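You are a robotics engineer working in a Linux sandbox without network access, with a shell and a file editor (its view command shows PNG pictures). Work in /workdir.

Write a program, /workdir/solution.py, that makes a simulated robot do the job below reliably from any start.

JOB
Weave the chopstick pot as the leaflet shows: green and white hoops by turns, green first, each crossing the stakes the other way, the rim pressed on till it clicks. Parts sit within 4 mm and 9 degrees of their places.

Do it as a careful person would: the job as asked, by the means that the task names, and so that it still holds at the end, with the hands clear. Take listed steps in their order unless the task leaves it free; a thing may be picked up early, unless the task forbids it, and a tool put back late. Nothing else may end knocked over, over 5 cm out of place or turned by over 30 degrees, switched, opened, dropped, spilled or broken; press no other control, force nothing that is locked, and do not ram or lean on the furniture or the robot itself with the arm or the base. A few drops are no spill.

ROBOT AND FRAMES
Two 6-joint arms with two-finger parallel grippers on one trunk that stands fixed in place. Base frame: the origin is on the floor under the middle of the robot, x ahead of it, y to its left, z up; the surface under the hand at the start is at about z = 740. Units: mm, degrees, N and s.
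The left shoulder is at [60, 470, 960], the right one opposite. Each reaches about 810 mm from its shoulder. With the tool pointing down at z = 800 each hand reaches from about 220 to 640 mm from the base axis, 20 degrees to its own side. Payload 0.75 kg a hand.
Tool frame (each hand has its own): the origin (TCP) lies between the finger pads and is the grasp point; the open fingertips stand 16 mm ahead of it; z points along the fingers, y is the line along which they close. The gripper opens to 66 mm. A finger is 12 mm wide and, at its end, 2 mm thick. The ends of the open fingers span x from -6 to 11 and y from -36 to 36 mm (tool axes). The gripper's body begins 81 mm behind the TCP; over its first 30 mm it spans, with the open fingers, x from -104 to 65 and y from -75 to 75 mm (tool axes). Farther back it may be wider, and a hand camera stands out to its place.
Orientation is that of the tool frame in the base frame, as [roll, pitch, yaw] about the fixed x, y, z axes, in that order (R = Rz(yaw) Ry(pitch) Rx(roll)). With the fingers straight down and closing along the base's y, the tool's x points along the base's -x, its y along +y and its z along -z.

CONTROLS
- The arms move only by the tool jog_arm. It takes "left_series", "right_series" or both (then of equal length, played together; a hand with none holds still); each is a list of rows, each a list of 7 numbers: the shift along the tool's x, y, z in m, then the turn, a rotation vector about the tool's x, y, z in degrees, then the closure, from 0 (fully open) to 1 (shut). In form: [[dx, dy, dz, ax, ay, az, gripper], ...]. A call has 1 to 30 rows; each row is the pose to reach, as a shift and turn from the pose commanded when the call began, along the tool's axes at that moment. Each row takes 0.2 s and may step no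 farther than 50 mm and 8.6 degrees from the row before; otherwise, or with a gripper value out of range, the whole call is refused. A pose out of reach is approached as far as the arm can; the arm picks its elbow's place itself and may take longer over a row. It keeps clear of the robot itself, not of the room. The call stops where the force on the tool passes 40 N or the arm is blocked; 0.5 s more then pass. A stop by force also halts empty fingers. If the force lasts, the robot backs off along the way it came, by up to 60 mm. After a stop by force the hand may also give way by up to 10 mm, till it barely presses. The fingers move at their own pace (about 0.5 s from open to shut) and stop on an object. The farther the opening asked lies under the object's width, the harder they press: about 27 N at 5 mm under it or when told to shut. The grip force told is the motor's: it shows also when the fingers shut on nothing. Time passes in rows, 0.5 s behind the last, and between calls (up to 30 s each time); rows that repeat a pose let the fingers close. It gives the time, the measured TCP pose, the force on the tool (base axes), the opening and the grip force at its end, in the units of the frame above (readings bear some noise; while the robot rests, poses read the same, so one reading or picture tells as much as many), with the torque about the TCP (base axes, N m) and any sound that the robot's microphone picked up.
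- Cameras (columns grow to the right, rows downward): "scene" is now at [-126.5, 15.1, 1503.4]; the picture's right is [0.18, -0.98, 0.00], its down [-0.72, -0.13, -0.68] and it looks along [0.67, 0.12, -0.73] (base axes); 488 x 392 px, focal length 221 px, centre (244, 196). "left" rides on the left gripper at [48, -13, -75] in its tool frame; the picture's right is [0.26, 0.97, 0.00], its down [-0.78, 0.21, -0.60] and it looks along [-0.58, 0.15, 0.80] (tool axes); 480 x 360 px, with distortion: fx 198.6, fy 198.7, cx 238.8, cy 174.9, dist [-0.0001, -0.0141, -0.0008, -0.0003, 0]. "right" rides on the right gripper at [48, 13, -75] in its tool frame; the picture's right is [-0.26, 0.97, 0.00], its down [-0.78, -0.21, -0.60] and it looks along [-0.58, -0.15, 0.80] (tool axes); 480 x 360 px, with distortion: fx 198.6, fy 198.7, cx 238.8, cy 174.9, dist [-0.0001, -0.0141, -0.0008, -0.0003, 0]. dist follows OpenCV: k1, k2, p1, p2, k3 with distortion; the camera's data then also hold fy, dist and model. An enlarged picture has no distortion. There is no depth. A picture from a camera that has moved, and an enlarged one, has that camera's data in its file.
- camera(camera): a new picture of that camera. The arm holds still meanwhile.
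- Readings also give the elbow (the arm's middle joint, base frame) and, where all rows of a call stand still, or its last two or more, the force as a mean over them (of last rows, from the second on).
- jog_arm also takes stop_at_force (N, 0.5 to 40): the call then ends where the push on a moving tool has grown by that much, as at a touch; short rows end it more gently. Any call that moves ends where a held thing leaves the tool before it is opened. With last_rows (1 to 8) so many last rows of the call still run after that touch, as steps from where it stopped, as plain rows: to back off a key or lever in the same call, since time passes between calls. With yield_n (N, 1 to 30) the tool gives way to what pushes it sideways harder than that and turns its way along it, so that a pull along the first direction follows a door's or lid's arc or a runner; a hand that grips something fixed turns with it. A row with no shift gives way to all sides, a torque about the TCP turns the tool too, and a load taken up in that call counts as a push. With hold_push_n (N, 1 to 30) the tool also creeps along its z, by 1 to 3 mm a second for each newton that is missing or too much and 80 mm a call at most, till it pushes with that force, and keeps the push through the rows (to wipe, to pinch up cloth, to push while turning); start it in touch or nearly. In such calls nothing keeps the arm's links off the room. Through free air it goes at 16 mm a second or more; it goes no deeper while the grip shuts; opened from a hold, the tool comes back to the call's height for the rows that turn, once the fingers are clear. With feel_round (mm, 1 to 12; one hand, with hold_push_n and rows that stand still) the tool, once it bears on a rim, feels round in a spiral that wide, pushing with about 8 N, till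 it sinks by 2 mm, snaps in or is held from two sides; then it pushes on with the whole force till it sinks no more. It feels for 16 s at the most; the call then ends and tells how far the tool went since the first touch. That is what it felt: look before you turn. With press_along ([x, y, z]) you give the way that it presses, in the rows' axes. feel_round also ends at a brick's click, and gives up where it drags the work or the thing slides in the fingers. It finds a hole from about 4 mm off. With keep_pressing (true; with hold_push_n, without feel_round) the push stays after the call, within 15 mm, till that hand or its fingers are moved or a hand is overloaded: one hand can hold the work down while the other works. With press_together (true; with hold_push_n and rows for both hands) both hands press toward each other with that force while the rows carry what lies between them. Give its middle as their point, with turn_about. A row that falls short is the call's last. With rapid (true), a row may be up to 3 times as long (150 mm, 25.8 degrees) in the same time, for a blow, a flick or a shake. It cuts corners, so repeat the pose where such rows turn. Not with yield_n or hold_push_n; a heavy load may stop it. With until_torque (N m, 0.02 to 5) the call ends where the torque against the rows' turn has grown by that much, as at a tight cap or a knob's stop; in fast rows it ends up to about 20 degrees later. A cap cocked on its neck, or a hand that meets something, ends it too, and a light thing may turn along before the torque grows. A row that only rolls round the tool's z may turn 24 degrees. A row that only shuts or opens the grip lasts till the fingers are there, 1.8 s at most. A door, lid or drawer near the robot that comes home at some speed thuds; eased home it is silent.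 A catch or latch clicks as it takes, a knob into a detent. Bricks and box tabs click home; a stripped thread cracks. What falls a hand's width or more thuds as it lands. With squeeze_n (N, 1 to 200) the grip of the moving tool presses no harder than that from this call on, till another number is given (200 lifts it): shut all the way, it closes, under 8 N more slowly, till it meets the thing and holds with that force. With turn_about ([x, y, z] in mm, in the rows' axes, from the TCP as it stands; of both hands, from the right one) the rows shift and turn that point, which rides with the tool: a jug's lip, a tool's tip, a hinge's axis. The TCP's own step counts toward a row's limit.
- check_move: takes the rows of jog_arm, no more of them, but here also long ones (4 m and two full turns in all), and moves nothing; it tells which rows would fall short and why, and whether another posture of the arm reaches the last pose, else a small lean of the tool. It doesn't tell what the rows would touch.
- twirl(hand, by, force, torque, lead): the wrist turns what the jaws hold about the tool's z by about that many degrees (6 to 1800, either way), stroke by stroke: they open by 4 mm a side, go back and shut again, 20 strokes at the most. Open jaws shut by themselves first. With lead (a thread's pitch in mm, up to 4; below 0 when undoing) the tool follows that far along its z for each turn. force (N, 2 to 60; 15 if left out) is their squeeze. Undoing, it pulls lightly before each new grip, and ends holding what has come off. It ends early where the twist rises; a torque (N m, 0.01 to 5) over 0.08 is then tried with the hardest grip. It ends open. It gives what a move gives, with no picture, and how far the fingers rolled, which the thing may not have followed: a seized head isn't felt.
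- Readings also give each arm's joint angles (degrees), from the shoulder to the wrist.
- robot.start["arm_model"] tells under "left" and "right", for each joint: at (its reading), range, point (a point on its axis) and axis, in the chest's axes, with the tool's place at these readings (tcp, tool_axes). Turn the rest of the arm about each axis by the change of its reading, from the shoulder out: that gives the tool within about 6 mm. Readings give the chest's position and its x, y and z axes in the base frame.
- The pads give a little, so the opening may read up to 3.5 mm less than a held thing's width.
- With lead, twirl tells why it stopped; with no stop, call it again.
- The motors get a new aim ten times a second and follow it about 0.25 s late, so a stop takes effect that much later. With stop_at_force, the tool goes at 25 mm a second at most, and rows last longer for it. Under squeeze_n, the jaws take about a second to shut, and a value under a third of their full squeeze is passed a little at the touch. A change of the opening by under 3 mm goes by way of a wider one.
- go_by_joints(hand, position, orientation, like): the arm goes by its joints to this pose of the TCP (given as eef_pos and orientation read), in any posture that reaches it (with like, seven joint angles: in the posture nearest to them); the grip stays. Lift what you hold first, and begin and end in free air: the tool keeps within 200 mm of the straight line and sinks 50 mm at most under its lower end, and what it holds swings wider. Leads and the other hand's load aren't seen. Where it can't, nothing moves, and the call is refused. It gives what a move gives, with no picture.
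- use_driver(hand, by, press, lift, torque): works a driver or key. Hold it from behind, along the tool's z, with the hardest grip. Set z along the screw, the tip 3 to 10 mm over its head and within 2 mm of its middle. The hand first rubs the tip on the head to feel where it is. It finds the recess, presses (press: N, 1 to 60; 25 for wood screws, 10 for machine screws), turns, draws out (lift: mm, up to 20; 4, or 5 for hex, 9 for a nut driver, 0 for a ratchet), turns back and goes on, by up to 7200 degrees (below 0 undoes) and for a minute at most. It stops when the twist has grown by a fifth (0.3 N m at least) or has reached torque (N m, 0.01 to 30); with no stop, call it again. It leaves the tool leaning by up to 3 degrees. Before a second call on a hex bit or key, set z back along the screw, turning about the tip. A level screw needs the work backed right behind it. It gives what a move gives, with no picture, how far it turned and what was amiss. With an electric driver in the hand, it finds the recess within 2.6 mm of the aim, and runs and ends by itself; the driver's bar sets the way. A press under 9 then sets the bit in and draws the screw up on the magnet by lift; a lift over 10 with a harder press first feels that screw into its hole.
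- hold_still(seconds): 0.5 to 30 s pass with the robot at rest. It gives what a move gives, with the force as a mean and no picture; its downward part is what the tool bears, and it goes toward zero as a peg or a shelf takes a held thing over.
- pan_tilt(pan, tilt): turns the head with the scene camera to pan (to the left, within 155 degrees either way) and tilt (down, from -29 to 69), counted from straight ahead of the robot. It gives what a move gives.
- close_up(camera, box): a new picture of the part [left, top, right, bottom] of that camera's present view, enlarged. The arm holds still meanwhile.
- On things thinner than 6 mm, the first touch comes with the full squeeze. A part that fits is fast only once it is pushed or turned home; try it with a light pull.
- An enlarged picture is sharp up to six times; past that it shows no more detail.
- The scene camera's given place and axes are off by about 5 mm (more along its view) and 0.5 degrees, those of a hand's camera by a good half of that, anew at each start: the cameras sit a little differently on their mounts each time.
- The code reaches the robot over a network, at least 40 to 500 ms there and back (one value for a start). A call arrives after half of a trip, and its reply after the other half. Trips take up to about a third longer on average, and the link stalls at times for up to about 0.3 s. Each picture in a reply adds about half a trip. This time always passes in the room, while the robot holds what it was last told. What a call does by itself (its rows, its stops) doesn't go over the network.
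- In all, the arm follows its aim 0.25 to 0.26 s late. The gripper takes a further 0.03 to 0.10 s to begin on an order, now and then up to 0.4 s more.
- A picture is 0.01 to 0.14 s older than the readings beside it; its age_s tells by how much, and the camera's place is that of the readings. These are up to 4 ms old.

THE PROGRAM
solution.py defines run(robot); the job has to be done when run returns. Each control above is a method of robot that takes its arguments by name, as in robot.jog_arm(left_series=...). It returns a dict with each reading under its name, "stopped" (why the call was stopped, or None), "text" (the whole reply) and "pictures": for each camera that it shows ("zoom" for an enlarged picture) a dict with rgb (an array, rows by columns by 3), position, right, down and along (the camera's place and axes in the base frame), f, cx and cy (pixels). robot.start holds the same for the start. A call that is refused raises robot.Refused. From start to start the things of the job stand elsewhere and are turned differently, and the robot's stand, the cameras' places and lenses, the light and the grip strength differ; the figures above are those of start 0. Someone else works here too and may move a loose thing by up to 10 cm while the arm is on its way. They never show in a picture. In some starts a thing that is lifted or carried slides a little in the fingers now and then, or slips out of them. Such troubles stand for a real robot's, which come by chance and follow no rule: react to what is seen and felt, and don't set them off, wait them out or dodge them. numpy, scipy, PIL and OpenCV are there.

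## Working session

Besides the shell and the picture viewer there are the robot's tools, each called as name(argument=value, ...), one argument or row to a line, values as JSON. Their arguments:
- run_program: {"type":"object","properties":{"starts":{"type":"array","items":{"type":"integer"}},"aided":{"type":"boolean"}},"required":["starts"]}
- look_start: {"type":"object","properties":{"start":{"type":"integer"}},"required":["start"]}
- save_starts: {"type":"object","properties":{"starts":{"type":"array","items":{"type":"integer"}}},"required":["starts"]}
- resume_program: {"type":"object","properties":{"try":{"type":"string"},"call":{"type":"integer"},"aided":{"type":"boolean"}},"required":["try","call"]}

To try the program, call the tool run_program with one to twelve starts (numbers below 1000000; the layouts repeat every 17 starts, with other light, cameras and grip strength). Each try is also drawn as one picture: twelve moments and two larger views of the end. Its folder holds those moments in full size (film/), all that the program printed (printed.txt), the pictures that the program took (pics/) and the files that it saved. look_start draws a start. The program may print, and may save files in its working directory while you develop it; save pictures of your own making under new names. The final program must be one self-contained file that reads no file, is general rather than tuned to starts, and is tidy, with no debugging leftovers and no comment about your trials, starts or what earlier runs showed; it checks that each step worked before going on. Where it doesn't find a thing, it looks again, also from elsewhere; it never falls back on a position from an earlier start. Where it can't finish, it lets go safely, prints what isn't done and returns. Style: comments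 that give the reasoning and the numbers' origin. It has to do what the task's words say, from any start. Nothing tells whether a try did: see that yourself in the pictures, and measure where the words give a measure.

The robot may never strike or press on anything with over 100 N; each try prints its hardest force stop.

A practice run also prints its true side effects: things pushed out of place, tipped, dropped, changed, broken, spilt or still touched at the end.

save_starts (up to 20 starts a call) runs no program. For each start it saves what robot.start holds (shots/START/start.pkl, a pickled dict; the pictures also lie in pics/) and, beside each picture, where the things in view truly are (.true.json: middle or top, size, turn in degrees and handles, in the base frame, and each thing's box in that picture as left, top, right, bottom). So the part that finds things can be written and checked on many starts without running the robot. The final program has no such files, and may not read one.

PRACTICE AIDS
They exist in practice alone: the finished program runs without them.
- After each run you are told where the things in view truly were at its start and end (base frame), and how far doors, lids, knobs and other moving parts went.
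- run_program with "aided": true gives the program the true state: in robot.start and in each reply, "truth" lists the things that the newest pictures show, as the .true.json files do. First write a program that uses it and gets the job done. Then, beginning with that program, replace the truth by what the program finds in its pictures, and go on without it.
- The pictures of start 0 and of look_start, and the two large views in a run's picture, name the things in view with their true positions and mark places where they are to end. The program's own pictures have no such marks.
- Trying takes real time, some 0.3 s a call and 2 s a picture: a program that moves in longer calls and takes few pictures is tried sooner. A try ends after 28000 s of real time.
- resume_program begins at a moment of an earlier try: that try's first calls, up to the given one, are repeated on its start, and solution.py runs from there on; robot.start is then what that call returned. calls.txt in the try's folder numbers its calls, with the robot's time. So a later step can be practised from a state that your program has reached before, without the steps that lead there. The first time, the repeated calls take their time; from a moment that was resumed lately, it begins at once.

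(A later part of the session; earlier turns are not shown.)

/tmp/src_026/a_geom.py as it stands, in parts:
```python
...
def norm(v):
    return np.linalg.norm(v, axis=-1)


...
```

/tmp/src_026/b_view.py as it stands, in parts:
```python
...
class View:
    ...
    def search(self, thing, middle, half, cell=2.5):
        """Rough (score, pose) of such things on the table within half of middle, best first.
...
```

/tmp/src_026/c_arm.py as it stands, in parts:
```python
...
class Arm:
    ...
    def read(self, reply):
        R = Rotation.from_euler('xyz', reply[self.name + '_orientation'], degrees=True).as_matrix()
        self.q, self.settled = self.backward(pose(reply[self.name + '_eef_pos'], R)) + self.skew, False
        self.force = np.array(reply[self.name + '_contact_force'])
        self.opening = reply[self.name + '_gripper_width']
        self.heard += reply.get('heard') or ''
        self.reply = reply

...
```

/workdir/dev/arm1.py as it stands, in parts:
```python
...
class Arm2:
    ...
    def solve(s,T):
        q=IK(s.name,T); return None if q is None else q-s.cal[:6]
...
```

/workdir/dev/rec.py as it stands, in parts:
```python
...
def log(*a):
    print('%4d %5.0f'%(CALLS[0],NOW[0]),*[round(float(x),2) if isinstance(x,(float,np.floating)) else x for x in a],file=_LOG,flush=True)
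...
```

run_program(
  starts=[3,5,7,8,15,27],
  aided=true,
)

```text
start 3: the program ran to its end; ended at 1611 s after 731 calls; force stops 0; side effects: none; picture: runs/026_start3/film.png
truly, at the start (base frame, mm): wooden pot foot middle [465.0, 210.0, 753.0], turned 4.0 degrees; bamboo stake middle [331.0, 222.0, 821.0], turned -115.0 degrees; bamboo stake middle [321.0, 200.0, 821.0], turned -115.0 degrees; bamboo stake middle [307.0, 172.0, 821.0], turned -115.0 degrees; bamboo stake middle [297.0, 149.0, 821.0], turned -115.0 degrees; bamboo stake middle [284.0, 121.0, 821.0], turned -115.0 degrees; bamboo stake middle [273.0, 99.0, 821.0], turned -115.0 degrees; bamboo stake middle [262.0, 73.0, 821.0], turned -115.0 degrees; bamboo stake middle [248.0, 45.0, 821.0], turned -115.0 degrees; strap hoop middle [260.0, 345.0, 747.0], turned -77.0 degrees; strap hoop middle [293.0, -44.0, 747.0], turned -84.0 degrees; strap hoop middle [310.0, 471.0, 747.0], turned 74.0 degrees; strap hoop middle [274.0, -171.0, 747.0], turned -36.0 degrees; strap hoop middle [450.0, 367.0, 747.0], turned 12.0 degrees; strap hoop middle [412.0, -49.0, 747.0], turned 170.0 degrees; strap hoop middle [575.0, 571.0, 747.0], turned -77.0 degrees
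truly, at the end (base frame, mm): wooden pot foot middle [460.0, 215.0, 753.0], turned 6.0 degrees; bamboo stake middle [489.0, 191.0, 819.0], turned -39.0 degrees; bamboo stake middle [498.0, 219.0, 819.0], turned -174.0 degrees; bamboo stake middle [464.0, 177.0, 819.0], turned -84.0 degrees; bamboo stake middle [484.0, 244.0, 819.0], turned -129.0 degrees; bamboo stake middle [436.0, 185.0, 819.0], turned -129.0 degrees; bamboo stake middle [456.0, 253.0, 819.0], turned -85.0 degrees; bamboo stake middle [422.0, 211.0, 819.0], turned -174.0 degrees; bamboo stake middle [430.0, 239.0, 819.0], turned 141.0 degrees; strap hoop middle [459.0, 216.0, 773.0], turned -84.0 degrees; strap hoop middle [461.0, 216.0, 788.0], turned -43.0 degrees; strap hoop middle [459.0, 216.0, 833.0], turned 6.0 degrees; strap hoop middle [458.0, 216.0, 848.0], turned -36.0 degrees; strap hoop middle [459.0, 215.0, 803.0], turned 6.0 degrees; strap hoop middle [460.0, 215.0, 818.0], turned -129.0 degrees; strap hoop middle [459.0, 215.0, 863.0], turned -84.0 degrees
Trying again: the rim is not in the fingers.
The pot is woven, and its rim has clicked.
calls 731 time 1610.6

start 5: the program ran to its end; ended at 1555 s after 750 calls; force stops 0; side effects: none; picture: runs/026_start5/film.png
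truly, at the start (base frame, mm): wooden pot foot middle [582.0, 120.0, 753.0], turned -68.0 degrees; bamboo stake middle [445.0, 201.0, 821.0], turned -92.0 degrees; bamboo stake middle [444.0, 176.0, 821.0], turned -92.0 degrees; bamboo stake middle [443.0, 145.0, 821.0], turned -92.0 degrees; bamboo stake middle [442.0, 120.0, 821.0], turned -92.0 degrees; bamboo stake middle [441.0, 89.0, 821.0], turned -92.0 degrees; bamboo stake middle [441.0, 64.0, 821.0], turned -92.0 degrees; bamboo stake middle [440.0, 36.0, 821.0], turned -92.0 degrees; bamboo stake middle [439.0, 5.0, 821.0], turned -92.0 degrees; strap hoop middle [354.0, 283.0, 747.0], turned -88.0 degrees; strap hoop middle [320.0, 0.0, 747.0], turned -63.0 degrees; strap hoop middle [327.0, 408.0, 747.0], turned 79.0 degrees; strap hoop middle [335.0, -292.0, 747.0], turned 54.0 degrees; strap hoop middle [532.0, 367.0, 747.0], turned 155.0 degrees; strap hoop middle [446.0, -115.0, 747.0], turned -14.0 degrees; strap hoop middle [493.0, 499.0, 747.0], turned -46.0 degrees
truly, at the end (base frame, mm): wooden pot foot middle [509.0, 274.0, 753.0], turned -67.0 degrees; bamboo stake middle [544.0, 260.0, 819.0], turned -22.0 degrees; bamboo stake middle [544.0, 289.0, 819.0], turned -157.0 degrees; bamboo stake middle [524.0, 239.0, 819.0], turned -67.0 degrees; bamboo stake middle [523.0, 310.0, 819.0], turned -112.0 degrees; bamboo stake middle [495.0, 239.0, 819.0], turned -112.0 degrees; bamboo stake middle [494.0, 309.0, 819.0], turned -67.0 degrees; bamboo stake middle [474.0, 260.0, 819.0], turned -157.0 degrees; bamboo stake middle [474.0, 289.0, 819.0], turned 158.0 degrees; strap hoop middle [508.0, 274.0, 863.0], turned -68.0 degrees; strap hoop middle [508.0, 275.0, 788.0], turned -23.0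 degrees; strap hoop middle [510.0, 275.0, 833.0], turned 25.0 degrees; strap hoop middle [509.0, 274.0, 848.0], turned 157.0 degrees; strap hoop middle [510.0, 275.0, 803.0], turned -67.0 degrees; strap hoop middle [510.0, 275.0, 818.0], turned 66.0 degrees; strap hoop middle [509.0, 274.0, 773.0], turned -67.0 degrees
Trying again: the green hoop is not where it was.
Trying again: the rim has not clicked.
The pot is woven, and its rim has clicked.
calls 750 time 1554.8

start 7: the program ran to its end; ended at 1615 s after 768 calls; force stops 0; side effects: none; picture: runs/026_start7/film.png
truly, at the start (base frame, mm): wooden pot foot middle [431.0, 101.0, 753.0], turned -73.0 degrees; bamboo stake middle [318.0, 288.0, 821.0], turned -96.0 degrees; bamboo stake middle [316.0, 264.0, 821.0], turned -96.0 degrees; bamboo stake middle [312.0, 233.0, 821.0], turned -96.0 degrees; bamboo stake middle [309.0, 208.0, 821.0], turned -96.0 degrees; bamboo stake middle [306.0, 177.0, 821.0], turned -96.0 degrees; bamboo stake middle [303.0, 153.0, 821.0], turned -96.0 degrees; bamboo stake middle [300.0, 125.0, 821.0], turned -96.0 degrees; bamboo stake middle [297.0, 94.0, 821.0], turned -96.0 degrees; strap hoop middle [407.0, 231.0, 747.0], turned -178.0 degrees; strap hoop middle [399.0, -152.0, 747.0], turned -46.0 degrees; strap hoop middle [342.0, 495.0, 747.0], turned -80.0 degrees; strap hoop middle [339.0, -289.0, 747.0], turned 153.0 degrees; strap hoop middle [537.0, 278.0, 747.0], turned -68.0 degrees; strap hoop middle [448.0, -26.0, 747.0], turned -100.0 degrees; strap hoop middle [559.0, 419.0, 747.0], turned -141.0 degrees
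truly, at the end (base frame, mm): wooden pot foot middle [424.0, 109.0, 753.0], turned -73.0 degrees; bamboo stake middle [457.0, 91.0, 819.0], turned 152.0 degrees; bamboo stake middle [435.0, 72.0, 819.0], turned -73.0 degrees; bamboo stake middle [461.0, 120.0, 819.0], turned -163.0 degrees; bamboo stake middle [406.0, 76.0, 819.0], turned -118.0 degrees; bamboo stake middle [442.0, 142.0, 819.0], turned -118.0 degrees; bamboo stake middle [388.0, 98.0, 819.0], turned -163.0 degrees; bamboo stake middle [413.0, 145.0, 819.0], turned -73.0 degrees; bamboo stake middle [391.0, 127.0, 819.0], turned 152.0 degrees; strap hoop middle [423.0, 110.0, 863.0], turned -163.0 degrees; strap hoop middle [425.0, 110.0, 818.0], turned -118.0 degrees; strap hoop middle [424.0, 110.0, 833.0], turned -73.0 degrees; strap hoop middle [425.0, 109.0, 848.0], turned 151.0 degrees; strap hoop middle [425.0, 108.0, 803.0], turned -76.0 degrees; strap hoop middle [425.0, 110.0, 788.0], turned -120.0 degrees; strap hoop middle [424.0, 109.0, 773.0], turned -161.0 degrees
Trying again: the rim does not go over the stakes.
The pot is woven, and its rim has clicked.
calls 768 time 1614.9

start 8: the program ran to its end; ended at 1645 s after 797 calls; force stops 0; side effects: none; picture: runs/026_start8/film.png
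truly, at the start (base frame, mm): wooden pot foot middle [404.0, 167.0, 753.0], turned 152.0 degrees; bamboo stake middle [250.0, 304.0, 821.0], turned -99.0 degrees; bamboo stake middle [246.0, 280.0, 821.0], turned -99.0 degrees; bamboo stake middle [241.0, 249.0, 821.0], turned -99.0 degrees; bamboo stake middle [237.0, 225.0, 821.0], turned -99.0 degrees; bamboo stake middle [232.0, 194.0, 821.0], turned -99.0 degrees; bamboo stake middle [228.0, 170.0, 821.0], turned -99.0 degrees; bamboo stake middle [223.0, 142.0, 821.0], turned -99.0 degrees; bamboo stake middle [218.0, 111.0, 821.0], turned -99.0 degrees; strap hoop middle [250.0, 431.0, 747.0], turned -109.0 degrees; strap hoop middle [259.0, 0.0, 747.0], turned -90.0 degrees; strap hoop middle [250.0, 642.0, 747.0], turned -157.0 degrees; strap hoop middle [246.0, -212.0, 747.0], turned -113.0 degrees; strap hoop middle [400.0, 341.0, 747.0], turned 136.0 degrees; strap hoop middle [380.0, 18.0, 747.0], turned 149.0 degrees; strap hoop middle [412.0, 532.0, 747.0], turned -43.0 degrees
truly, at the end (base frame, mm): wooden pot foot middle [396.0, 178.0, 753.0], turned 156.0 degrees; bamboo stake middle [431.0, 162.0, 819.0], turned 156.0 degrees; bamboo stake middle [410.0, 142.0, 819.0], turned -69.0 degrees; bamboo stake middle [432.0, 191.0, 819.0], turned -159.0 degrees; bamboo stake middle [381.0, 143.0, 819.0], turned -114.0 degrees; bamboo stake middle [412.0, 212.0, 819.0], turned -114.0 degrees; bamboo stake middle [361.0, 164.0, 819.0], turned -159.0 degrees; bamboo stake middle [383.0, 213.0, 819.0], turned -69.0 degrees; bamboo stake middle [362.0, 193.0, 819.0], turned 156.0 degrees; strap hoop middle [396.0, 176.0, 833.0], turned -72.0 degrees; strap hoop middle [396.0, 179.0, 788.0], turned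 -114.0 degrees; strap hoop middle [395.0, 177.0, 863.0], turned -160.0 degrees; strap hoop middle [396.0, 177.0, 848.0], turned -116.0 degrees; strap hoop middle [396.0, 176.0, 803.0], turned 111.0 degrees; strap hoop middle [395.0, 176.0, 818.0], turned 155.0 degrees; strap hoop middle [396.0, 178.0, 773.0], turned -70.0 degrees
Trying again: the white hoop has slipped from the fingers.
Trying again: the rim has not clicked.
Trying again: the rim has slipped from the fingers.
The pot is woven, and its rim has clicked.
calls 797 time 1644.5

start 15: the program ran to its end; ended at 1548 s after 814 calls; force stops 0; side effects: none; picture: runs/026_start15/film.png
truly, at the start (base frame, mm): wooden pot foot middle [409.0, 137.0, 753.0], turned 170.0 degrees; bamboo stake middle [221.0, 259.0, 821.0], turned -90.0 degrees; bamboo stake middle [222.0, 235.0, 821.0], turned -90.0 degrees; bamboo stake middle [222.0, 203.0, 821.0], turned -90.0 degrees; bamboo stake middle [222.0, 179.0, 821.0], turned -90.0 degrees; bamboo stake middle [222.0, 147.0, 821.0], turned -90.0 degrees; bamboo stake middle [222.0, 123.0, 821.0], turned -90.0 degrees; bamboo stake middle [222.0, 95.0, 821.0], turned -90.0 degrees; bamboo stake middle [222.0, 63.0, 821.0], turned -90.0 degrees; strap hoop middle [221.0, 336.0, 747.0], turned -89.0 degrees; strap hoop middle [235.0, -32.0, 747.0], turned 42.0 degrees; strap hoop middle [231.0, 455.0, 747.0], turned 47.0 degrees; strap hoop middle [295.0, -306.0, 747.0], turned -21.0 degrees; strap hoop middle [362.0, 338.0, 747.0], turned 66.0 degrees; strap hoop middle [368.0, -85.0, 747.0], turned -17.0 degrees; strap hoop middle [364.0, 508.0, 747.0], turned 14.0 degrees
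truly, at the end (base frame, mm): wooden pot foot middle [407.0, 139.0, 753.0], turned 174.0 degrees; bamboo stake middle [431.0, 110.0, 819.0], turned -51.0 degrees; bamboo stake middle [445.0, 135.0, 819.0], turned 174.0 degrees; bamboo stake middle [403.0, 102.0, 819.0], turned -96.0 degrees; bamboo stake middle [437.0, 164.0, 819.0], turned -141.0 degrees; bamboo stake middle [378.0, 116.0, 819.0], turned -141.0 degrees; bamboo stake middle [411.0, 178.0, 819.0], turned -96.0 degrees; bamboo stake middle [369.0, 143.0, 819.0], turned 174.0 degrees; bamboo stake middle [383.0, 169.0, 819.0], turned 129.0 degrees; strap hoop middle [409.0, 140.0, 863.0], turned -51.0 degrees; strap hoop middle [406.0, 140.0, 788.0], turned 84.0 degrees; strap hoop middle [409.0, 141.0, 833.0], turned 129.0 degrees; strap hoop middle [408.0, 140.0, 848.0], turned -5.0 degrees; strap hoop middle [407.0, 139.0, 803.0], turned 40.0 degrees; strap hoop middle [406.0, 139.0, 818.0], turned -7.0 degrees; strap hoop middle [407.0, 139.0, 773.0], turned 39.0 degrees
Trying again: the rim does not go over the stakes.
The pot is woven, and its rim has clicked.
calls 814 time 1547.5

start 27: the program ran to its end; ended at 1999 s after 1055 calls; force stops 0; side effects: none; picture: runs/026_start27/film.png
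truly, at the start (base frame, mm): wooden pot foot middle [509.0, 175.0, 753.0], turned 104.0 degrees; bamboo stake middle [364.0, 235.0, 821.0], turned -108.0 degrees; bamboo stake middle [357.0, 212.0, 821.0], turned -108.0 degrees; bamboo stake middle [347.0, 182.0, 821.0], turned -108.0 degrees; bamboo stake middle [339.0, 158.0, 821.0], turned -108.0 degrees; bamboo stake middle [329.0, 129.0, 821.0], turned -108.0 degrees; bamboo stake middle [322.0, 105.0, 821.0], turned -108.0 degrees; bamboo stake middle [313.0, 79.0, 821.0], turned -108.0 degrees; bamboo stake middle [303.0, 49.0, 821.0], turned -108.0 degrees; strap hoop middle [274.0, 349.0, 747.0], turned -52.0 degrees; strap hoop middle [308.0, -131.0, 747.0], turned -96.0 degrees; strap hoop middle [311.0, 475.0, 747.0], turned 88.0 degrees; strap hoop middle [305.0, -277.0, 747.0], turned 119.0 degrees; strap hoop middle [460.0, 355.0, 747.0], turned -120.0 degrees; strap hoop middle [439.0, -70.0, 747.0], turned 0.0 degrees; strap hoop middle [498.0, 488.0, 747.0], turned -144.0 degrees
truly, at the end (base frame, mm): wooden pot foot middle [474.0, 193.0, 753.0], turned 105.0 degrees; bamboo stake middle [506.0, 174.0, 819.0], turned 150.0 degrees; bamboo stake middle [484.0, 156.0, 819.0], turned -75.0 degrees; bamboo stake middle [510.0, 203.0, 819.0], turned -165.0 degrees; bamboo stake middle [452.0, 161.0, 820.0], turned -120.0 degrees; bamboo stake middle [492.0, 225.0, 819.0], turned -120.0 degrees; bamboo stake middle [437.0, 180.0, 820.0], turned -165.0 degrees; bamboo stake middle [463.0, 229.0, 819.0], turned -75.0 degrees; bamboo stake middle [441.0, 212.0, 819.0], turned 150.0 degrees; strap hoop middle [473.0, 193.0, 803.0], turned -76.0 degrees; strap hoop middle [472.0, 192.0, 818.0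], turned -121.0 degrees; strap hoop middle [472.0, 192.0, 863.0], turned 106.0 degrees; strap hoop middle [471.0, 193.0, 848.0], turned 60.0 degrees; strap hoop middle [474.0, 193.0, 833.0], turned -163.0 degrees; strap hoop middle [473.0, 192.0, 788.0], turned 59.0 degrees; strap hoop middle [472.0, 193.0, 773.0], turned -165.0 degrees
Trying again: the fingers missed the white hoop.
Trying again: the rim has not clicked.
Trying again: the rim has slipped from the fingers.
Trying again: the rim is nowhere near its old place.
Trying again: found no rim.
Trying again: found no rim.
Trying again: found no rim.
Trying again: found no rim.
Trying again: found no rim.
Not done: 0 stakes and 0 hoops are missing, and the rim is not pressed on.
calls 1055 time 1998.8
```

```bash
cd /workdir; for s in 8 27 5; do echo == $s; n=$(grep -n "lift rim" runs/026_start$s/log.txt | head -1 | cut -d: -f1); sed -n "$((n-2)),$((n+22))p" runs/026_start$s/log.txt | grep -v "trim" | cut -c1-200; done
```

```text
== 8
 690  1455   press 22 -12 [ 0.95  0.77  2.59 -0.19 -0.24  0.06] [ 8.1 -7.  25. ] 
 692  1457   rim [-1.07 -1.29  0.22 -0.11 -0.98 -0.  ] 0.75
 692  1457 lift rim [-37.01  30.51  81.03   2.55  67.46   1.23] [  3. -38.  10.]
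 694  1460   rim [ 1.23 -1.23 -2.76 -1.   -0.57  0.09] 0.79
 696  1465   at [ 0.42 -0.12  1.42  0.22 -0.   -0.11]
 699  1469     held rim [-0.71  0.94 -1.39  0.95  0.67 -1.03] 0.89 12.4
 699  1469 TROUBLE the rim has not clicked
 699  1469 --- step
 701  1474 rise left [-0.02  0.08  0.65  0.22 -0.53 -0.25]
 701  1474 --- step
 701  1474 lay down [360. 355. 754.   0.   0.  48.]
 702  1476   !! left stopped in row 5 (left hand): the held thing left the tool; the commanded pose is now the measured one ['stopped in row 5 (left hand): the held thing left the tool; the commanded 
 702  1476 TROUBLE the rim has slipped from the fingers
 702  1476 --- step
 704  1478 rise left [-0.04  0.15  0.56  0.02 -0.21 -0.05]
 704  1478 --- step
 706  1479     see left rim [452.69 316.96 760.9    0.54   2.23  24.15] moved [138.75  79.6   16.09   0.87   0.72   0.23] 0.91 [-1.99  0.6   0.35 -3.53  0.5   5.95]
 706  1479 --- step
 706  1479   options [np.float64(4.0)]
 706  1479 take rim left False lean 0.0 [-14.27  45.21  89.47   3.53  43.88   3.62]
 708  1484     see left rim [458.4  321.86 754.41   0.85  -1.5   25.2 ] moved [ 3.46  0.81 -2.09  0.11 -1.1  -0.24] 0.95 [-1.93  0.38  0.07 -2.74  0.87  4.28]
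 710  1486     see left rim [461.8  320.14 754.58   1.35  -0.08  24.8 ] moved [ 0.59  0.06  0.34  1.11  1.51 -0.27] 0.89 [-2.04  0.66 -0.43 -2.84  0.69  4.4 ]
== 27
 821  1578   press 22 -12 [ 23.59  -0.18 -26.85  -0.08   0.01  -0.  ] [ 18.  -11.3   1.5] 
 823  1580   rim [ 0.82 -0.98  1.24  1.01  0.05 -0.  ] 0.76
 823  1580 lift rim [-29.28  44.2   57.93  -0.76  78.76   6.76] [  3. -38.  10.]
 825  1583   rim [ 0.52 -0.25 -2.17 -0.22  1.    3.03] 0.83
 828  1590   at [-0.3   0.29  1.84  0.14  0.02  0.05]
 831  1593     held rim [-0.83  1.07 -7.    0.32 -2.49 -2.85] 0.9 12.0
 831  1593 TROUBLE the rim has not clicked
 831  1593 --- step
 833  1598 rise left [ 0.02  0.55  0.58 -0.01 -0.02  0.02]
 833  1598 --- step
 833  1598 lay down [360.  355.  754.    0.    0.   46.2]
 834  1599   !! left stopped in row 4 (left hand): the held thing left the tool; the commanded pose is now the measured one ['stopped in row 4 (left hand): the held thing left the tool; the commanded 
 834  1599 TROUBLE the rim has slipped from the fingers
 834  1599 --- step
 836  1601 rise left [ 0.02  0.2   0.86  0.06 -0.36  0.24]
 836  1601 --- step
 842  1611 TROUBLE the rim is nowhere near its old place
 842  1611 --- step
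 844  1613 rise left [ 0.02  0.23  0.73 -0.04 -0.18  0.03]
 844  1613 --- step
 884  1689 TROUBLE found no rim
 884  1689 --- step
 886  1691 rise left [ 0.01 -0.01  0.94  0.02 -0.34  0.02]
== 5
 696  1452   press 22 -12 [ 22.58  -0.22 -23.82   0.02   0.16  -0.01] [20.1 -7.7  1.4] 
 698  1455   rim [ 0.54 -0.45 -0.48 -1.12 -1.34 -0.  ] 0.76
 698  1455 lift rim [-18.4   42.1   61.61  -1.33  76.39   9.08] [  3. -38.  10.]
 700  1458   rim [ 0.54  0.92 -2.34 -3.35 -1.68  5.  ] 0.74
 702  1463   at [ 0.16  0.41  0.78 -0.01 -0.11  0.04]
 705  1466     held rim [-0.55  1.12 -0.84 -0.62  2.1  -1.44] 0.89 11.1
 705  1466 TROUBLE the rim has not clicked
 705  1466 --- step
 707  1471 rise left [ 0.01  0.22  0.75 -0.05 -0.26  0.03]
 707  1471 --- step
 707  1471 lay down [360.  355.  754.    0.    0.   27.6]
 710  1480   down [-0.91  0.43 -1.47 -0.04  0.08 -0.04] [-0.7  0.3  6.8]
 713  1484     see left rim [358.12 356.15 754.58  -0.04   0.44  27.65] moved [-0.14  0.04  3.4  -0.28  0.17 -0.08] 0.89 [-0.16  0.91 -0.52  1.49 -1.18 -0.71]
 713  1484 --- step
 713  1484   options [np.float64(1.0)]
 713  1484 take rim left False lean 0.0 [-27.3   32.42 115.77  -2.09  32.89  -3.89]
 715  1489     see left rim [356.5  354.77 754.91   0.11   0.53  27.14] moved [-0.68 -0.8   0.98  0.27 -0.05 -0.24] 0.92 [-0.21  0.8  -0.2   1.27 -1.41 -0.33]
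 717  1492     see left rim [355.88 354.76 754.11  -0.79  -2.01  26.78] moved [-0.52  0.65 -1.48 -1.81 -2.6  -0.24] 0.87 [-0.19  0.96 -0.71  1.14 -0.56 -0.09]
 719  1496   at [ 0.89  0.33 -0.28 -0.17  0.25  0.06]
 722  1500     held rim [-0.32 -1.   -1.48  2.67  1.44 -0.43] 0.96 12.0
 722  1500 --- step
 722  1500 weave 8 rim 360 [-26.77  40.39  63.63  -1.92  73.88  -0.59] side [ 3.33 37.11  6.2 ]
 724  1506     see left foot [517.21 279.23 765.96  -0.23   0.05  25.24] moved [ 2.01 -0.69 -0.73 -1.24 -0.69  1.01] 0.55 [-0.12  0.6  -0.92  1.72 -0.85 -1.07]
```

View /workdir/runs/026_start27/film.png

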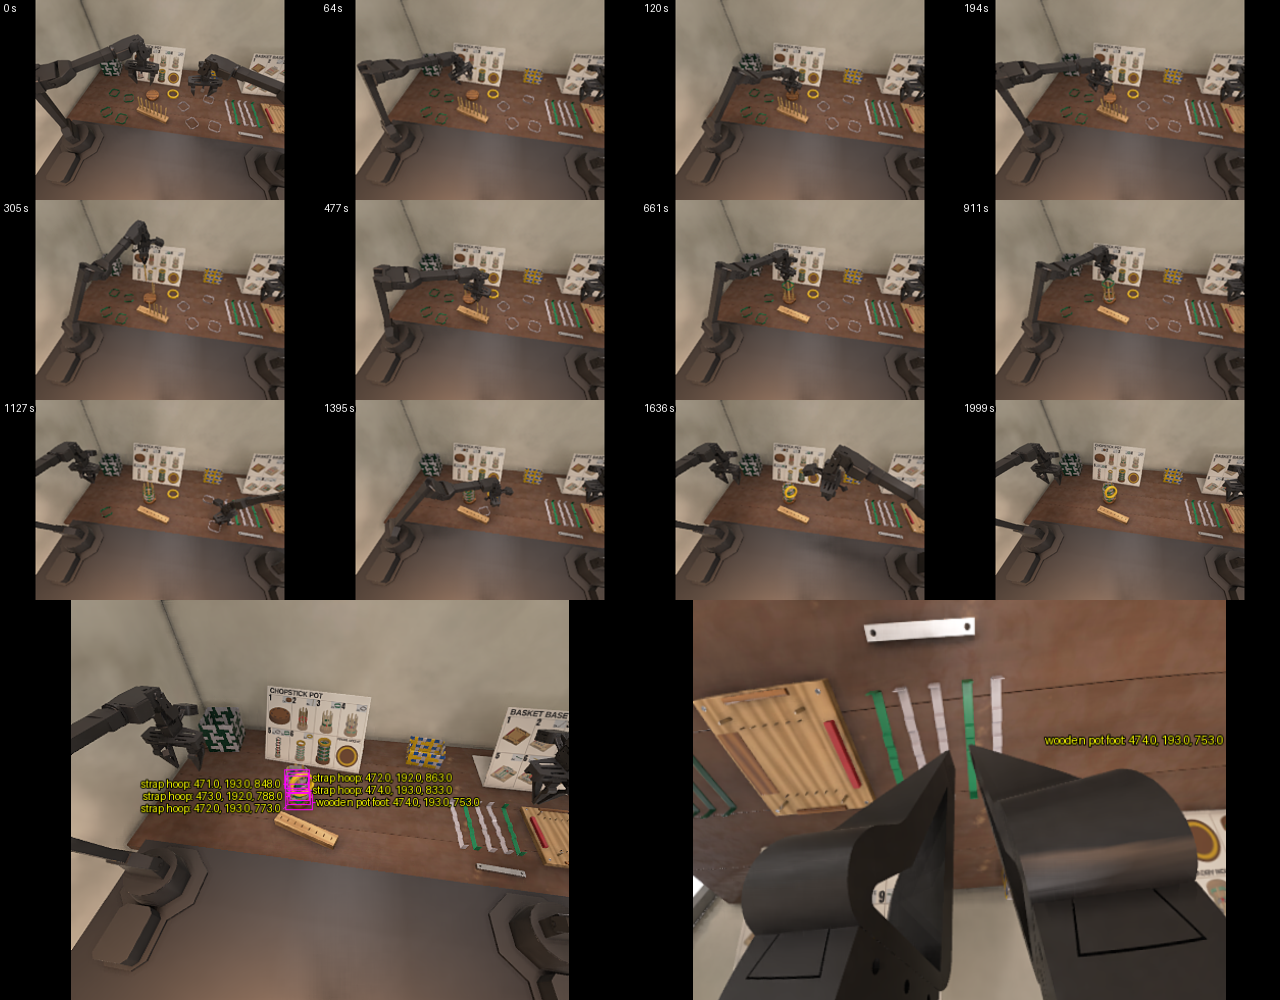

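```bash
cd /workdir; python3 - <<'EOF'
import glob,re
for f in sorted(glob.glob('runs/02[2-6]_*/log.txt')):
    L=open(f).read().split('\n')
    for i,l in enumerate(L):
        if 'take rim' in l:
            at=held=None; out=''
            for m in L[i+1:]:
                if '--- step' in m: break
                if '  at [' in m: at=m.split('at')[1]
                if 'held rim' in m and held is None: held=m.split('held rim')[1]
                if 'TROUBLE' in m: out=m[11:]
            if at:
                later=[re.search(r'\[(.*)\]',m).group(1).split()[2] for m in L[i+1:i+120] if 'held rim' in m][1:4]
                print(f.split('/')[1][:11].ljust(11),l.split()[0],' '.join(l.split()[4:8])[:22].ljust(22),' '.join(at.split()[:4]).ljust(24),held and ' '.join(held.split()),later,out)
EOF
```

```text
022_start15 725 right True lean 0.0    [ 1.03 1.61 -0.79        [-1.24 -0.77 -1.74 3.06 0.06 2.95] 0.93 11.8 ['0.08', '-0.82', '-0.15'] 
022_start15 746 left False lean 0.0    [-1.13 -0.3 -1.71 -0.03  [ 0.77 0.89 0.08 -0.25 -0.03 -2.94] 0.93 12.1 ['-0.82', '-0.15'] 
022_start3  619 right True lean 30.0   [ 3.4 -0.09 3.12         [ 2.75 1.8 7.48 1.49 13.37 -1.38] 0.1 0.3 [] TROUBLE the fingers missed the rim
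022_start8  728 right True lean 22.0   [-0.91 -0.03 -0.45 0.09  [-3.01 -1.39 -0.91 -1.49 0.78 -0.03] 0.91 12.5 ['-17.43', '-3.46', '-0.28'] 
022_start8  745 left False lean 0.0    [ 0.01 0.33 0.39         [ 3.72 3.59 -17.43 -1.24 -2.69 -4.24] 0.89 0.0 ['-3.46', '-0.28', '-1.53'] 
022_start8  787 left False lean 0.0    [-1.49 0.04 -1.23 -0.13  [ 0.27 2.78 -0.28 -0.92 -0.62 0.19] 0.94 12.5 ['-1.53', '-0.11', '-0.82'] 
022_start8  832 left False lean 0.0    [-0.18 -0.05 0.24 0.05   [ -2.17 5.72 -18.32 19.76 -10.47 -3.81] 0.31 0.0 ['-3.21'] TROUBLE the fingers missed the rim
022_start8  844 left False lean 0.0    [ 0.73 -0.13 -0.62       [ 0.27 0.28 -3.21 -0.01 3.05 2.69] 0.89 12.3 [] 
024_start0  809 left False lean 0.0    [-0.1 0.08 -1.35 -0.03   [-1.42 1.34 -0.65 2.25 -2.07 0.82] 0.79 12.2 ['-2.19', '1.81', '0.06'] 
024_start11 735 left False lean 15.0   [ 2.21 0.3 -1.35         [-2.66 0.6 -2.6 -1.34 -1.3 -3.92] 0.92 11.8 ['-1.41', '1.8', '0.99'] 
024_start11 826 left False lean 0.0    [-0.32 -0.1 0.43 -0.09   [ 2.14 -0.4 -0.14 1.19 -1.39 -1.19] 0.95 11.2 ['-0.04', '-0.14'] 
024_start14 778 left False lean 0.0    [ 1.64 -1.45 1.15        [-0.39 -0.26 -0.96 1.12 -0.37 1.11] 0.98 12.2 ['-0.04', '-0.6'] 
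024_start16 615 left False lean 0.0    [ 1.37 0.54 0.57         [-0.26 -0.4 -2.54 0.7 -0.53 -0.9 ] 0.85 12.7 ['-0.26', '-0.3'] 
024_start18 788 right True lean 22.0   [ 2.03 -0.61 2.24        None ['-0.8', '0.35', '1.06'] TROUBLE the rim is not in the fingers
024_start18 825 left False lean 0.0    [ 1.18 0.83 1.05         [-0.05 -0.13 -0.33 -0.29 1.34 -1.54] 0.96 12.1 ['-0.8', '0.35', '1.06'] 
024_start19 758 right True lean 22.0   [ 2.19 -0.33 1.31        None ['-1.34', '-0.35', '-2.59'] TROUBLE the rim is not in the fingers
024_start19 775 right True lean 22.0   [ 0.12 -0.83 0.44        [-1.51 -1.01 0.02 -0.42 0.78 6.07] 0.9 11.7 ['-1.34', '-0.35', '-2.59'] 
024_start19 792 left False lean 0.0    [-1.47 -0.74 -0.13 0.14  [ 1.53 1.7 -1.34 0.86 2.84 -2.95] 0.86 12.5 ['-0.35', '-2.59', '-4.11'] 
024_start19 852 left False lean 0.0    [ 0.44 -0.17 -0.28       [ 0.03 -0.04 -2.59 0.22 1.83 -0.19] 0.91 12.5 ['-4.11', '0.39'] 
024_start21 591 right True lean 0.0    [-0.53 0.62 0.46 -0.07   [-2.52 1.65 -0.33 0.45 0.25 2.74] 0.91 11.9 ['0.08', '-1.25', '-0.11'] 
024_start21 613 left False lean 8.0    [ 0.68 0.03 1.38         [-2.14 1.43 0.08 1.3 -1.28 0.86] 0.91 11.4 ['-1.25', '-0.11'] 
024_start23 642 right True lean 12.0   [ 0.49 -0.41 0.76        [-1.8 -1.26 -0.57 3.08 -0.5 0.86] 0.8 12.6 ['-1.56', '-0.12', '0.06'] 
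024_start23 658 left False lean 0.0    [-0.39 -0.48 0.13 -0.13  [-0.66 2.21 -1.56 -2.21 1.49 -3.89] 0.89 11.4 ['-0.12', '0.06'] 
024_start27 748 left True lean 22.0    [ 0.13 0.71 1.41         [-3.82 -0.77 -0.63 -0.69 0.12 -3.24] 0.86 12.7 ['-5.85', '0.92', '-0.76'] 
024_start27 766 left False lean 0.0    [ 3.48 0.76 1.           [ 1. 1.33 -5.85 1.43 0.7 2.36] 0.91 11.5 ['0.92', '-0.76', '-1.73'] 
024_start29 714 left True lean 22.0    [ 1.62 1.32 0.71         [-0.82 -0.48 0.31 0.53 -0.48 5.95] 0.84 12.9 ['-2.57', '-0.13', '-1.67'] 
024_start29 734 left False lean 0.0    [ 0.98 -0.03 0.59        [-0.91 0.74 -2.57 -1.45 0.74 3.67] 0.86 12.1 ['-0.13', '-1.67'] 
024_start30 713 left False lean 15.0   [ 1.48 0.68 0.4          [-1.94 -0.41 -0.91 0.62 -1.54 -0.89] 0.86 11.8 ['-1.35', '-0.24'] 
024_start9  702 left False lean 0.0    [-0.18 0.44 0.13 -0.08   [-1.63 1.19 -0.45 1.76 -1.97 -1.48] 0.87 11.4 ['-1.99', '3.48', '2.7'] 
026_start15 658 right True lean 0.0    [ 0.67 -1.74 -2.36       [-0.34 -0.22 -2.65 0.03 -1.58 -3.97] 0.87 12.4 ['-1.99', '-1.32', '0.32'] 
026_start15 677 left False lean 0.0    [ 0.92 -0.73 0.21        [ 0.03 0.62 -1.99 -1.37 -0.13 -0.21] 0.93 12.6 ['-1.32', '0.32', '0.56'] 
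026_start15 746 left False lean 0.0    [-0.28 -1.25 0.21 0.1    [ 1.66 -0.91 0.64 -0.65 0.25 1.24] 0.95 12.5 ['-1.35', '0.93', '0.98'] 
026_start27 777 left False lean 0.0    [-0.16 -1.63 1.22 -0.01  [-1.33 0.94 -0.58 1.27 -0.66 1.04] 0.85 13.0 ['0.07', '-0.51', '-7.'] 
026_start3  658 left False lean 15.0   [ 0.4 -0.29 1.33         [-0.62 1.12 0.99 -0.19 -1.38 0.54] 0.96 12.0 ['0.6', '-2.'] 
026_start5  655 left False lean 8.0    [ 0. -1.46 1.21          [-2.35 -0.92 -1.01 1.5 -0.22 5.07] 0.84 11.2 ['0.19', '-0.86', '-0.84'] 
026_start5  713 left False lean 0.0    [ 0.89 0.33 -0.28        [-0.32 -1. -1.48 2.67 1.44 -0.43] 0.96 12.0 ['-0.34', '0.17'] 
026_start7  663 left False lean 0.0    [-0.68 0.23 -0.01 -0.11  [-1.03 1.45 -1.29 1.49 -0.72 4.9 ] 0.91 11.8 ['-1.13', '1.56', '1.21'] 
026_start7  732 left False lean 0.0    [-0.25 0.75 0.24 -0.14   [ 0.17 1.87 -1.88 -0.54 -1.11 5.3 ] 0.95 12.7 ['-0.62', '0.53'] 
026_start8  579 right True lean 0.0    [-0.09 0.34 0.97 -0.34   [ 0.68 -1.5 -0.86 -0.85 -0.66 -5.85] 0.94 11.1 ['-0.8', '-1.79', '0.91'] 
026_start8  598 left False lean 0.0    [ 0.35 0.04 0.65         [-0.72 -0.68 -0.8 -0.03 -4.24 2.44] 0.89 11.2 ['-1.79', '0.91', '-1.08'] 
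026_start8  706 left False lean 0.0    [ 1.1 -0.72 0.91         [-0.14 -0.12 -2.28 -1.44 0.85 3.52] 0.89 12.8 ['-1.52', '1.95', '-0.26'] 
```

```bash
cd /workdir; for s in 8 27 3; do echo == $s; n=$(grep -n "TROUBLE" runs/026_start$s/log.txt | head -1 | cut -d: -f1); sed -n "$((n-14)),$((n+8))p" runs/026_start$s/log.txt | grep -v "trim" | cut -c1-180; done
```

```text
== 8
 434   893     see left foot [379.63 159.98 766.14   0.23  -0.12  20.46] moved [ 0.8   0.31  2.47  0.05 -0.23  0.37] 0.69 [-1.87 -0.14  0.37 -2.88  0.56  4.57]
 434   893     hoop 5 [ 1.32 -1.65 -0.71  0.36  0.06 -0.03] 0.78
 434   893 --- step
 434   893   options [np.float64(inf), np.float64(inf), np.float64(183.0), np.float64(166.0), np.float64(79.0), np.float64(119.0), np.float64(86.0), np.float64(156.0)]
 434   893 take white hoop right True lean 0.0 [ 50.09  33.62 112.27  -1.72  32.91 -15.  ]
 437   909     see right white hoop [ 231.43 -210.02  754.08   -0.22   -1.12   68.42] moved [-8.03 -1.35 -1.97 -1.12 -0.88 -0.61] 0.76 [-0.04 -0.32  1.2   1.94  0.84 -4.  ]
 439   912     see right white hoop [ 230.61 -212.92  754.38   -0.38   -1.09   68.35] moved [-1.4  -0.86  0.86 -0.19 -0.03 -0.08] 0.77 [-0.06 -0.34  1.44  1.99  0.77 -4.08]
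 442   919   at [-0.16 -0.67 -0.37 -0.08 -0.15 -0.17]
 445   922     held white hoop [-1.15 -0.16 -2.26 -1.66  0.11  0.16] 0.85 0.0
 445   922 --- step
 445   922 lay down [210.   -35.   754.3    0.     0.    91.14]
 448   934   !! right stopped in row 3 (right hand): the held thing left the tool; the commanded pose is now the measured one ['stopped in row 3 (right hand): the held thing left t
 448   934 TROUBLE the white hoop has slipped from the fingers
 448   934 --- step
 450   941 rise right [-0.01  0.18  0.79  0.01 -0.21 -0.02]
 450   941 --- step
 452   943     see right white hoop [207.49 -26.33 754.24  -0.76   2.16  92.44] moved [ 7.88  2.26 -0.54  0.96  2.01  1.02] 0.95 [ 0.16  0.04  0.74  1.59  0.39 -3.34]
 452   943 --- step
 452   943   options [np.float64(inf), np.float64(47.0)]
 452   943 take white hoop left False lean 17.96 [-61.06  66.63  48.79 -12.53  74.52 -21.26]
 456   956     see left white hoop [192.04 -52.1  754.53   0.06  -2.49  86.75] moved [-20.6    9.07   4.79  -2.48  -2.66  -3.3 ] 0.88 [-2.21  0.94 -0.78 -3.41  0.78  6.23]
== 27
 395   727   down [-2.89  2.9  -4.19 -1.02 -0.63  0.08] [1.9 0.5 5.8]
 398   730     see right white hoop [410.98  42.05 754.73  -0.49  -0.27 -53.03] moved [ 0.97  0.01  2.99 -0.38 -0.38 -0.21] 0.75 [-1.28 -0.24  1.21 -5.86 -1.4   5.8 ]
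 398   730 --- step
 398   730   options [np.float64(75.0), np.float64(inf), np.float64(inf), np.float64(13.0)]
 398   730 take white hoop left False lean 0.0 [-54.53  63.28  53.16  -1.66  63.44  45.74]
 403   746     see left white hoop [379.87  67.24 754.4    3.35   0.17 -42.28] moved [-40.94  -9.5    2.55   3.54   2.07  11.07] 0.82 [ 0.07  0.08  0.34  1.3  -1.01  0.96]
 405   750     see left white hoop [379.53  69.26 754.75  -0.28   0.53 -41.93] moved [-0.56  0.81  0.49 -3.97 -1.   -0.24] 0.83 [-0.12  0.16  0.32  1.84 -0.84 -0.07]
 409   758   at [ 1.13 -2.75  5.75  0.51  0.4   0.18]
 411   761   at [ 1.61 -2.63  4.24  0.4   0.49 -0.02]
 413   764   at [ 0.14 -1.45  2.14 -0.09 -0.1   0.29]
 417   768     held white hoop [  1.59  -0.54 -22.03   2.62  -0.93   0.04] 0.0 0.0
 418   768 TROUBLE the fingers missed the white hoop
 418   768 --- step
 420   778 rise left [-0.01  0.26  1.04 -0.02 -0.43  0.1 ]
 420   778 --- step
 422   780     see left white hoop [385.6   70.85 755.93   0.7    3.83 -41.47] moved [ 2.08  3.37  4.81 -0.93  3.74 -0.24] 0.9 [-0.13 -0.06  0.83  1.9  -1.24 -0.13]
 422   780 --- step
 422   780   options [np.float64(74.0), np.float64(inf), np.float64(inf), np.float64(9.0)]
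 422   780 take white hoop left False lean 0.0 [-51.73  65.34  48.47  -1.9   66.66 127.78]
 425   789     see left white hoop [378.47  70.89 754.33   0.41  -1.36 -42.87] moved [-2.44 -4.57 -1.33  1.63 -1.83 -0.19] 0.82 [ 0.16 -0.14  0.79  1.01 -0.52  1.59]
== 3
 695  1541   press 16 12 [-12.72   0.02 -27.86  -0.    -0.72  -0.  ] [ 16.6 -11.3   1.2] 
 697  1544   rim [-0.52  0.17 -0.07 -0.17 -1.52 -0.04] 0.86
 697  1544   press 16 -12 [ 22.23   0.01 -29.89   0.08  -0.96  -0.03] [13.3 -9.5  0.1] 
 699  1546   rim [ 0.71 -0.1   0.32 -0.23 -0.68 -0.  ] 0.82
 699  1546   press 22 0 [-10.65  -0.52 -24.45  -0.05  -0.13   0.21] [-14.1  10.7  -4.3] 
 701  1549   rim [-0.35  0.01 -0.14 -0.22 -1.47  0.08] 0.89
 701  1549   press 22 12 [-13.23  -0.65 -30.47   0.02  -0.64  -0.02] [ 16.7 -10.8   1.4] 
 703  1551   rim [-0.41 -0.19 -0.24 -0.33 -1.69  4.91] 0.85
 703  1551   press 22 -12 [ 23.31  -0.03 -31.86   0.08  -0.99   0.38] [ 14.7 -12.1   0.2] 
 705  1554   rim [ 1.15  0.17  0.52 -0.08 -0.51  4.  ] 0.81
 705  1554 lift rim [-28.91  36.14  71.58   2.18  70.23  -2.74] [  3. -38.  10.]
 707  1557   rim [-0.22  0.38 -0.33  0.24  0.29  0.96] 0.86
 709  1563   at [ 1.05  0.93  1.33  0.02  0.05 -0.06]
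 711  1567 TROUBLE the rim is not in the fingers
 711  1567 --- step
 713  1571 rise left [ 0.02  0.41  0.39 -0.04 -0.1  -0.08]
 713  1571 --- step
 715  1573   rim [ 0.09  0.91 -2.15  1.   -0.68 -0.19] 0.85
```

```bash
cd /workdir; cat > /tmp/pairs.py <<'EOF'
import glob,re,numpy as np
np.set_printoptions(precision=1,suppress=True,linewidth=200)
L_,R_=np.array([60,470.]),np.array([60,-470.])
def tang(v): return np.radians([-v[1],v[0]])
for f in sorted(glob.glob('runs/02[46]_*/log.txt')):
    pend=None; pairs=[]; laid=False
    for l in open(f):
        if 'lay down' in l or 'dragged' in l: laid=True
        m=re.search(r'see (left|right) (white hoop|rim) \[(.*?)\]',l)
        if not m: continue
        p=np.array(m.group(3).split()[:2],float)
        if m.group(1)=='right': pend=p if laid else None; laid=False
        else:
            if pend is not None and np.linalg.norm(p-pend)<57: pairs.append((p,pend))
            pend=None; laid=False
    if pairs:
        S=np.vstack([np.c_[tang(a-L_),-tang(b-R_)] for a,b in pairs]); d=np.concatenate([b-a for a,b in pairs])
        t=np.linalg.solve(S[:2],d[:2])
        print(f.split('/')[1].ljust(12),'at',[a.round().astype(int).tolist() for a,b in pairs],'gap',np.linalg.norm(d.reshape(-1,2),axis=1),'turns',t,'left',np.linalg.norm((d-S@t).reshape(-1,2),axis=1))
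EOF
python3 /tmp/pairs.py; grep -h -A3 "tamp " runs/026_start{3,7}/log.txt | grep -v "trim\|see " | cut -c1-150 | head; grep -h "tamped" runs/026_*/log.txt | cut -c1-110; grep -h " past \[" runs/026_start{3,5,27}/log.txt | cut -c1-90 | head -24
```

```text
024_start0   at [[310, -19], [310, -13]] gap [16.5 13.7] turns [ 0.7 -2.1] left [0.  3.4]
024_start11  at [[520, 0], [534, 2], [502, 47]] gap [30.  30.9 28.7] turns [-2.6 -0.3] left [0.  1.2 0.7]
024_start14  at [[439, 6], [440, 6], [439, 4], [440, 5], [448, 3]] gap [35.2 34.3 34.9 34.7 31.9] turns [-2.7 -1.5] left [0.  0.9 0.3 0.8 3.4]
024_start16  at [[284, -26], [286, -27]] gap [ 6.8 10.3] turns [ 0.9 -0.7] left [0.  5.3]
024_start18  at [[310, -79], [308, -78], [309, -80], [308, -81]] gap [9.6 7.9 9.6 8.9] turns [-0.2 -1. ] left [0.  4.  2.1 1.8]
024_start19  at [[278, -82], [277, -81], [276, -81], [273, -76]] gap [28.8 25.7 28.7 23.8] turns [ 1.3 -4.5] left [0.  4.8 0.2 7.7]
024_start21  at [[387, -1], [385, -9], [385, -8], [384, -10]] gap [22.1 23.4 23.2 24.2] turns [-1.3 -1.4] left [0.  5.2 4.1 4.4]
024_start23  at [[409, 38], [408, 37], [409, 53], [411, 58]] gap [2.8 4.8 3.3 6.4] turns [ 0.1 -0.3] left [0.  3.7 0.7 6.8]
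024_start27  at [[376, 65], [375, 61], [376, 64]] gap [41.7 43.9 44. ] turns [-0.4  4. ] left [0.  3.1 3.2]
024_start29  at [[324, -22], [326, -21], [325, -24]] gap [19.1 19.3 16.3] turns [-2.3  1. ] left [0.  0.3 3.4]
024_start30  at [[350, -72], [347, -69], [346, -84], [350, -68]] gap [19.2 21.7 22.6 29.2] turns [ 1.3 -2.4] left [ 0.   5.3  6.6 18.3]
024_start9   at [[444, 0], [445, -2], [443, -3], [441, -5]] gap [16.1 15.8 18.1 17.7] turns [ 0.6 -1.5] left [0.  3.4 2.2 2. ]
026_start15  at [[248, -30], [246, -27], [261, -27]] gap [24.9 25.  24.1] turns [ 2.9 -0.4] left [0.  5.  5.9]
026_start27  at [[380, 67], [376, 67], [378, 68], [377, 69]] gap [40.  42.6 45.3 44.7] turns [-0.4  3.8] left [0.  2.9 5.5 4.8]
026_start3   at [[326, 10], [325, 12]] gap [25.4 26.5] turns [ 3.  -0.6] left [0.  1.5]
026_start5   at [[348, -14], [347, -14], [346, -16]] gap [35.9 34.9 31.8] turns [-0.6 -3.5] left [0.  0.9 4. ]
026_start7   at [[296, -19], [294, -21], [297, -18], [296, -19], [302, -19]] gap [19.8 22.  19.4 19.7 25.2] turns [1.3 1.1] left [0.  3.5 0.6 0.4 6.7]
026_start8   at [[192, -52], [196, -49], [226, -52]] gap [30.  17.2 21.4] turns [ 5.8 -4.8] left [ 0.  15.3 15.9]
 371   794 tamp 22.5 [-29.47  42.82  64.07   2.07  72.28 -56.89]
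--
 595  1307 tamp -157.5 [-37.58  35.33  75.75   1.89  68.24 -65.36]
 600  1322   tamped [-0.13 -0.31 -0.28 -0.03 -0.01 -0.31] [ 0.9 -2.2  6.3]
--
 649  1439 tamp 112.5 [-31.14  31.53  81.1    1.24  66.06  29.09]
 654  1453   tamped [ 0.16 -0.25  0.14  0.13  0.13 -0.17] [ 2.8 -0.8  5.5]
--
 310   624 tamp 22.5 [-41.1   46.66  57.59   0.63  73.69 -78.73]
 315   639   tamped [0.62 0.06 1.17 0.01 0.03 0.01] [ 2.3 -2.4  5.5]
 372   678   tamped [ 0.77 -0.93 -0.13  0.15  0.06 -0.03] [ 3.2 -2.4  6.7]
 595  1130   tamped [-0.71  0.88 -2.   -0.23 -0.05  0.1 ] [ 3.8 -2.1  6.5]
 656  1258   tamped [-0.24 -1.35 -1.49  0.02  0.02 -0.25] [ 3.4 -2.9  6.8]
 689  1331 HOOK {'off': True, 'first': False, 'skip': False, 'tamped': {8, 1, 7}}
 379   683   tamped [-0.48 -1.04 -2.84  0.25 -0.21  0.07] [ 0.7 -0.4  4.9]
 688  1332   tamped [-1.06  0.45 -0.16  0.04 -0.19 -0.17] [ 3.3 -2.7  5.2]
 760  1479   tamped [-1.75 -1.19  0.21 -0.   -0.13 -0.16] [ 2.3 -2.1  4.7]
 789  1536 HOOK {'off': False, 'first': False, 'skip': True, 'tamped': {8, 1, 7}}
 377   811   tamped [ 0.6   0.76  0.09 -0.29  0.18 -0.04] [-0.5  1.1  5.4]
 600  1322   tamped [-0.13 -0.31 -0.28 -0.03 -0.01 -0.31] [ 0.9 -2.2  6.3]
 654  1453   tamped [ 0.16 -0.25  0.14  0.13  0.13 -0.17] [ 2.8 -0.8  5.5]
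 669  1492 HOOK {'off': False, 'first': False, 'skip': True, 'tamped': {8, 1, 7}}
 344   695   tamped [-0.79 -1.14 -2.41  0.11 -0.03 -0.1 ] [ 0.8 -0.8  5.2]
 564  1174   tamped [ 1.07  1.28 -0.42  0.05 -0.06 -0.05] [ 2.  -1.   6.5]
 622  1307   tamped [ 0.23 -1.4  -2.62  0.05 -0.03  0.14] [ 1.7 -0.2  5. ]
 665  1406 HOOK {'off': False, 'first': False, 'skip': True, 'tamped': {8, 1, 7}}
 315   639   tamped [0.62 0.06 1.17 0.01 0.03 0.01] [ 2.3 -2.4  5.5]
 585  1228   tamped [ 0.33  0.14 -0.68 -0.03  0.11 -0.05] [ 1.5 -1.8  5.9]
 642  1356   tamped [-0.89 -0.13  0.75 -0.02 -0.04  0.04] [ 2.4 -3.1  5.3]
 675  1438 HOOK {'off': True, 'first': False, 'skip': False, 'tamped': {8, 1, 7}}
 329   670   tamped [ 0.45 -0.69 -0.82  0.16  0.01 -0.11] [ 2.3 -2.1  6.1]
 527  1103   tamped [ 0.54 -0.65 -1.91  0.03  0.15 -0.15] [ 1.9 -1.2  6.3]
 577  1225   tamped [ 1.48 -0.51 -0.69 -0.01  0.15  0.15] [ 2.4 -0.8  5.5]
 616  1319 HOOK {'off': True, 'first': False, 'skip': False, 'tamped': {8, 1, 7}}
 675  1506     past [ 1.48 -0.83 -0.    0.   -0.   -0.  ] 0.48
 678  1514     past [ 1.81 -0.57 -0.    0.   -0.   -0.  ] 0.63
 681  1520     past [ 1.79 -0.7  -0.    0.   -0.   -0.  ] 0.64
 670  1416     past [ 0.21 -1.06 -0.   -0.    0.   -0.  ] 0.5
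 674  1425     past [-0.15 -1.14 -0.   -0.    0.    0.  ] 0.45
 727  1510     past [-0.74 -0.41  0.01 -0.    0.   -0.  ] 0.76
 731  1518     past [-0.95 -0.21  0.    0.    0.   -0.  ] 0.73
 794  1545     past [-1.4   1.53  0.    0.   -0.    0.  ] 0.68
 799  1555     past [-1.29  1.5   0.   -0.    0.    0.  ] 0.71
```

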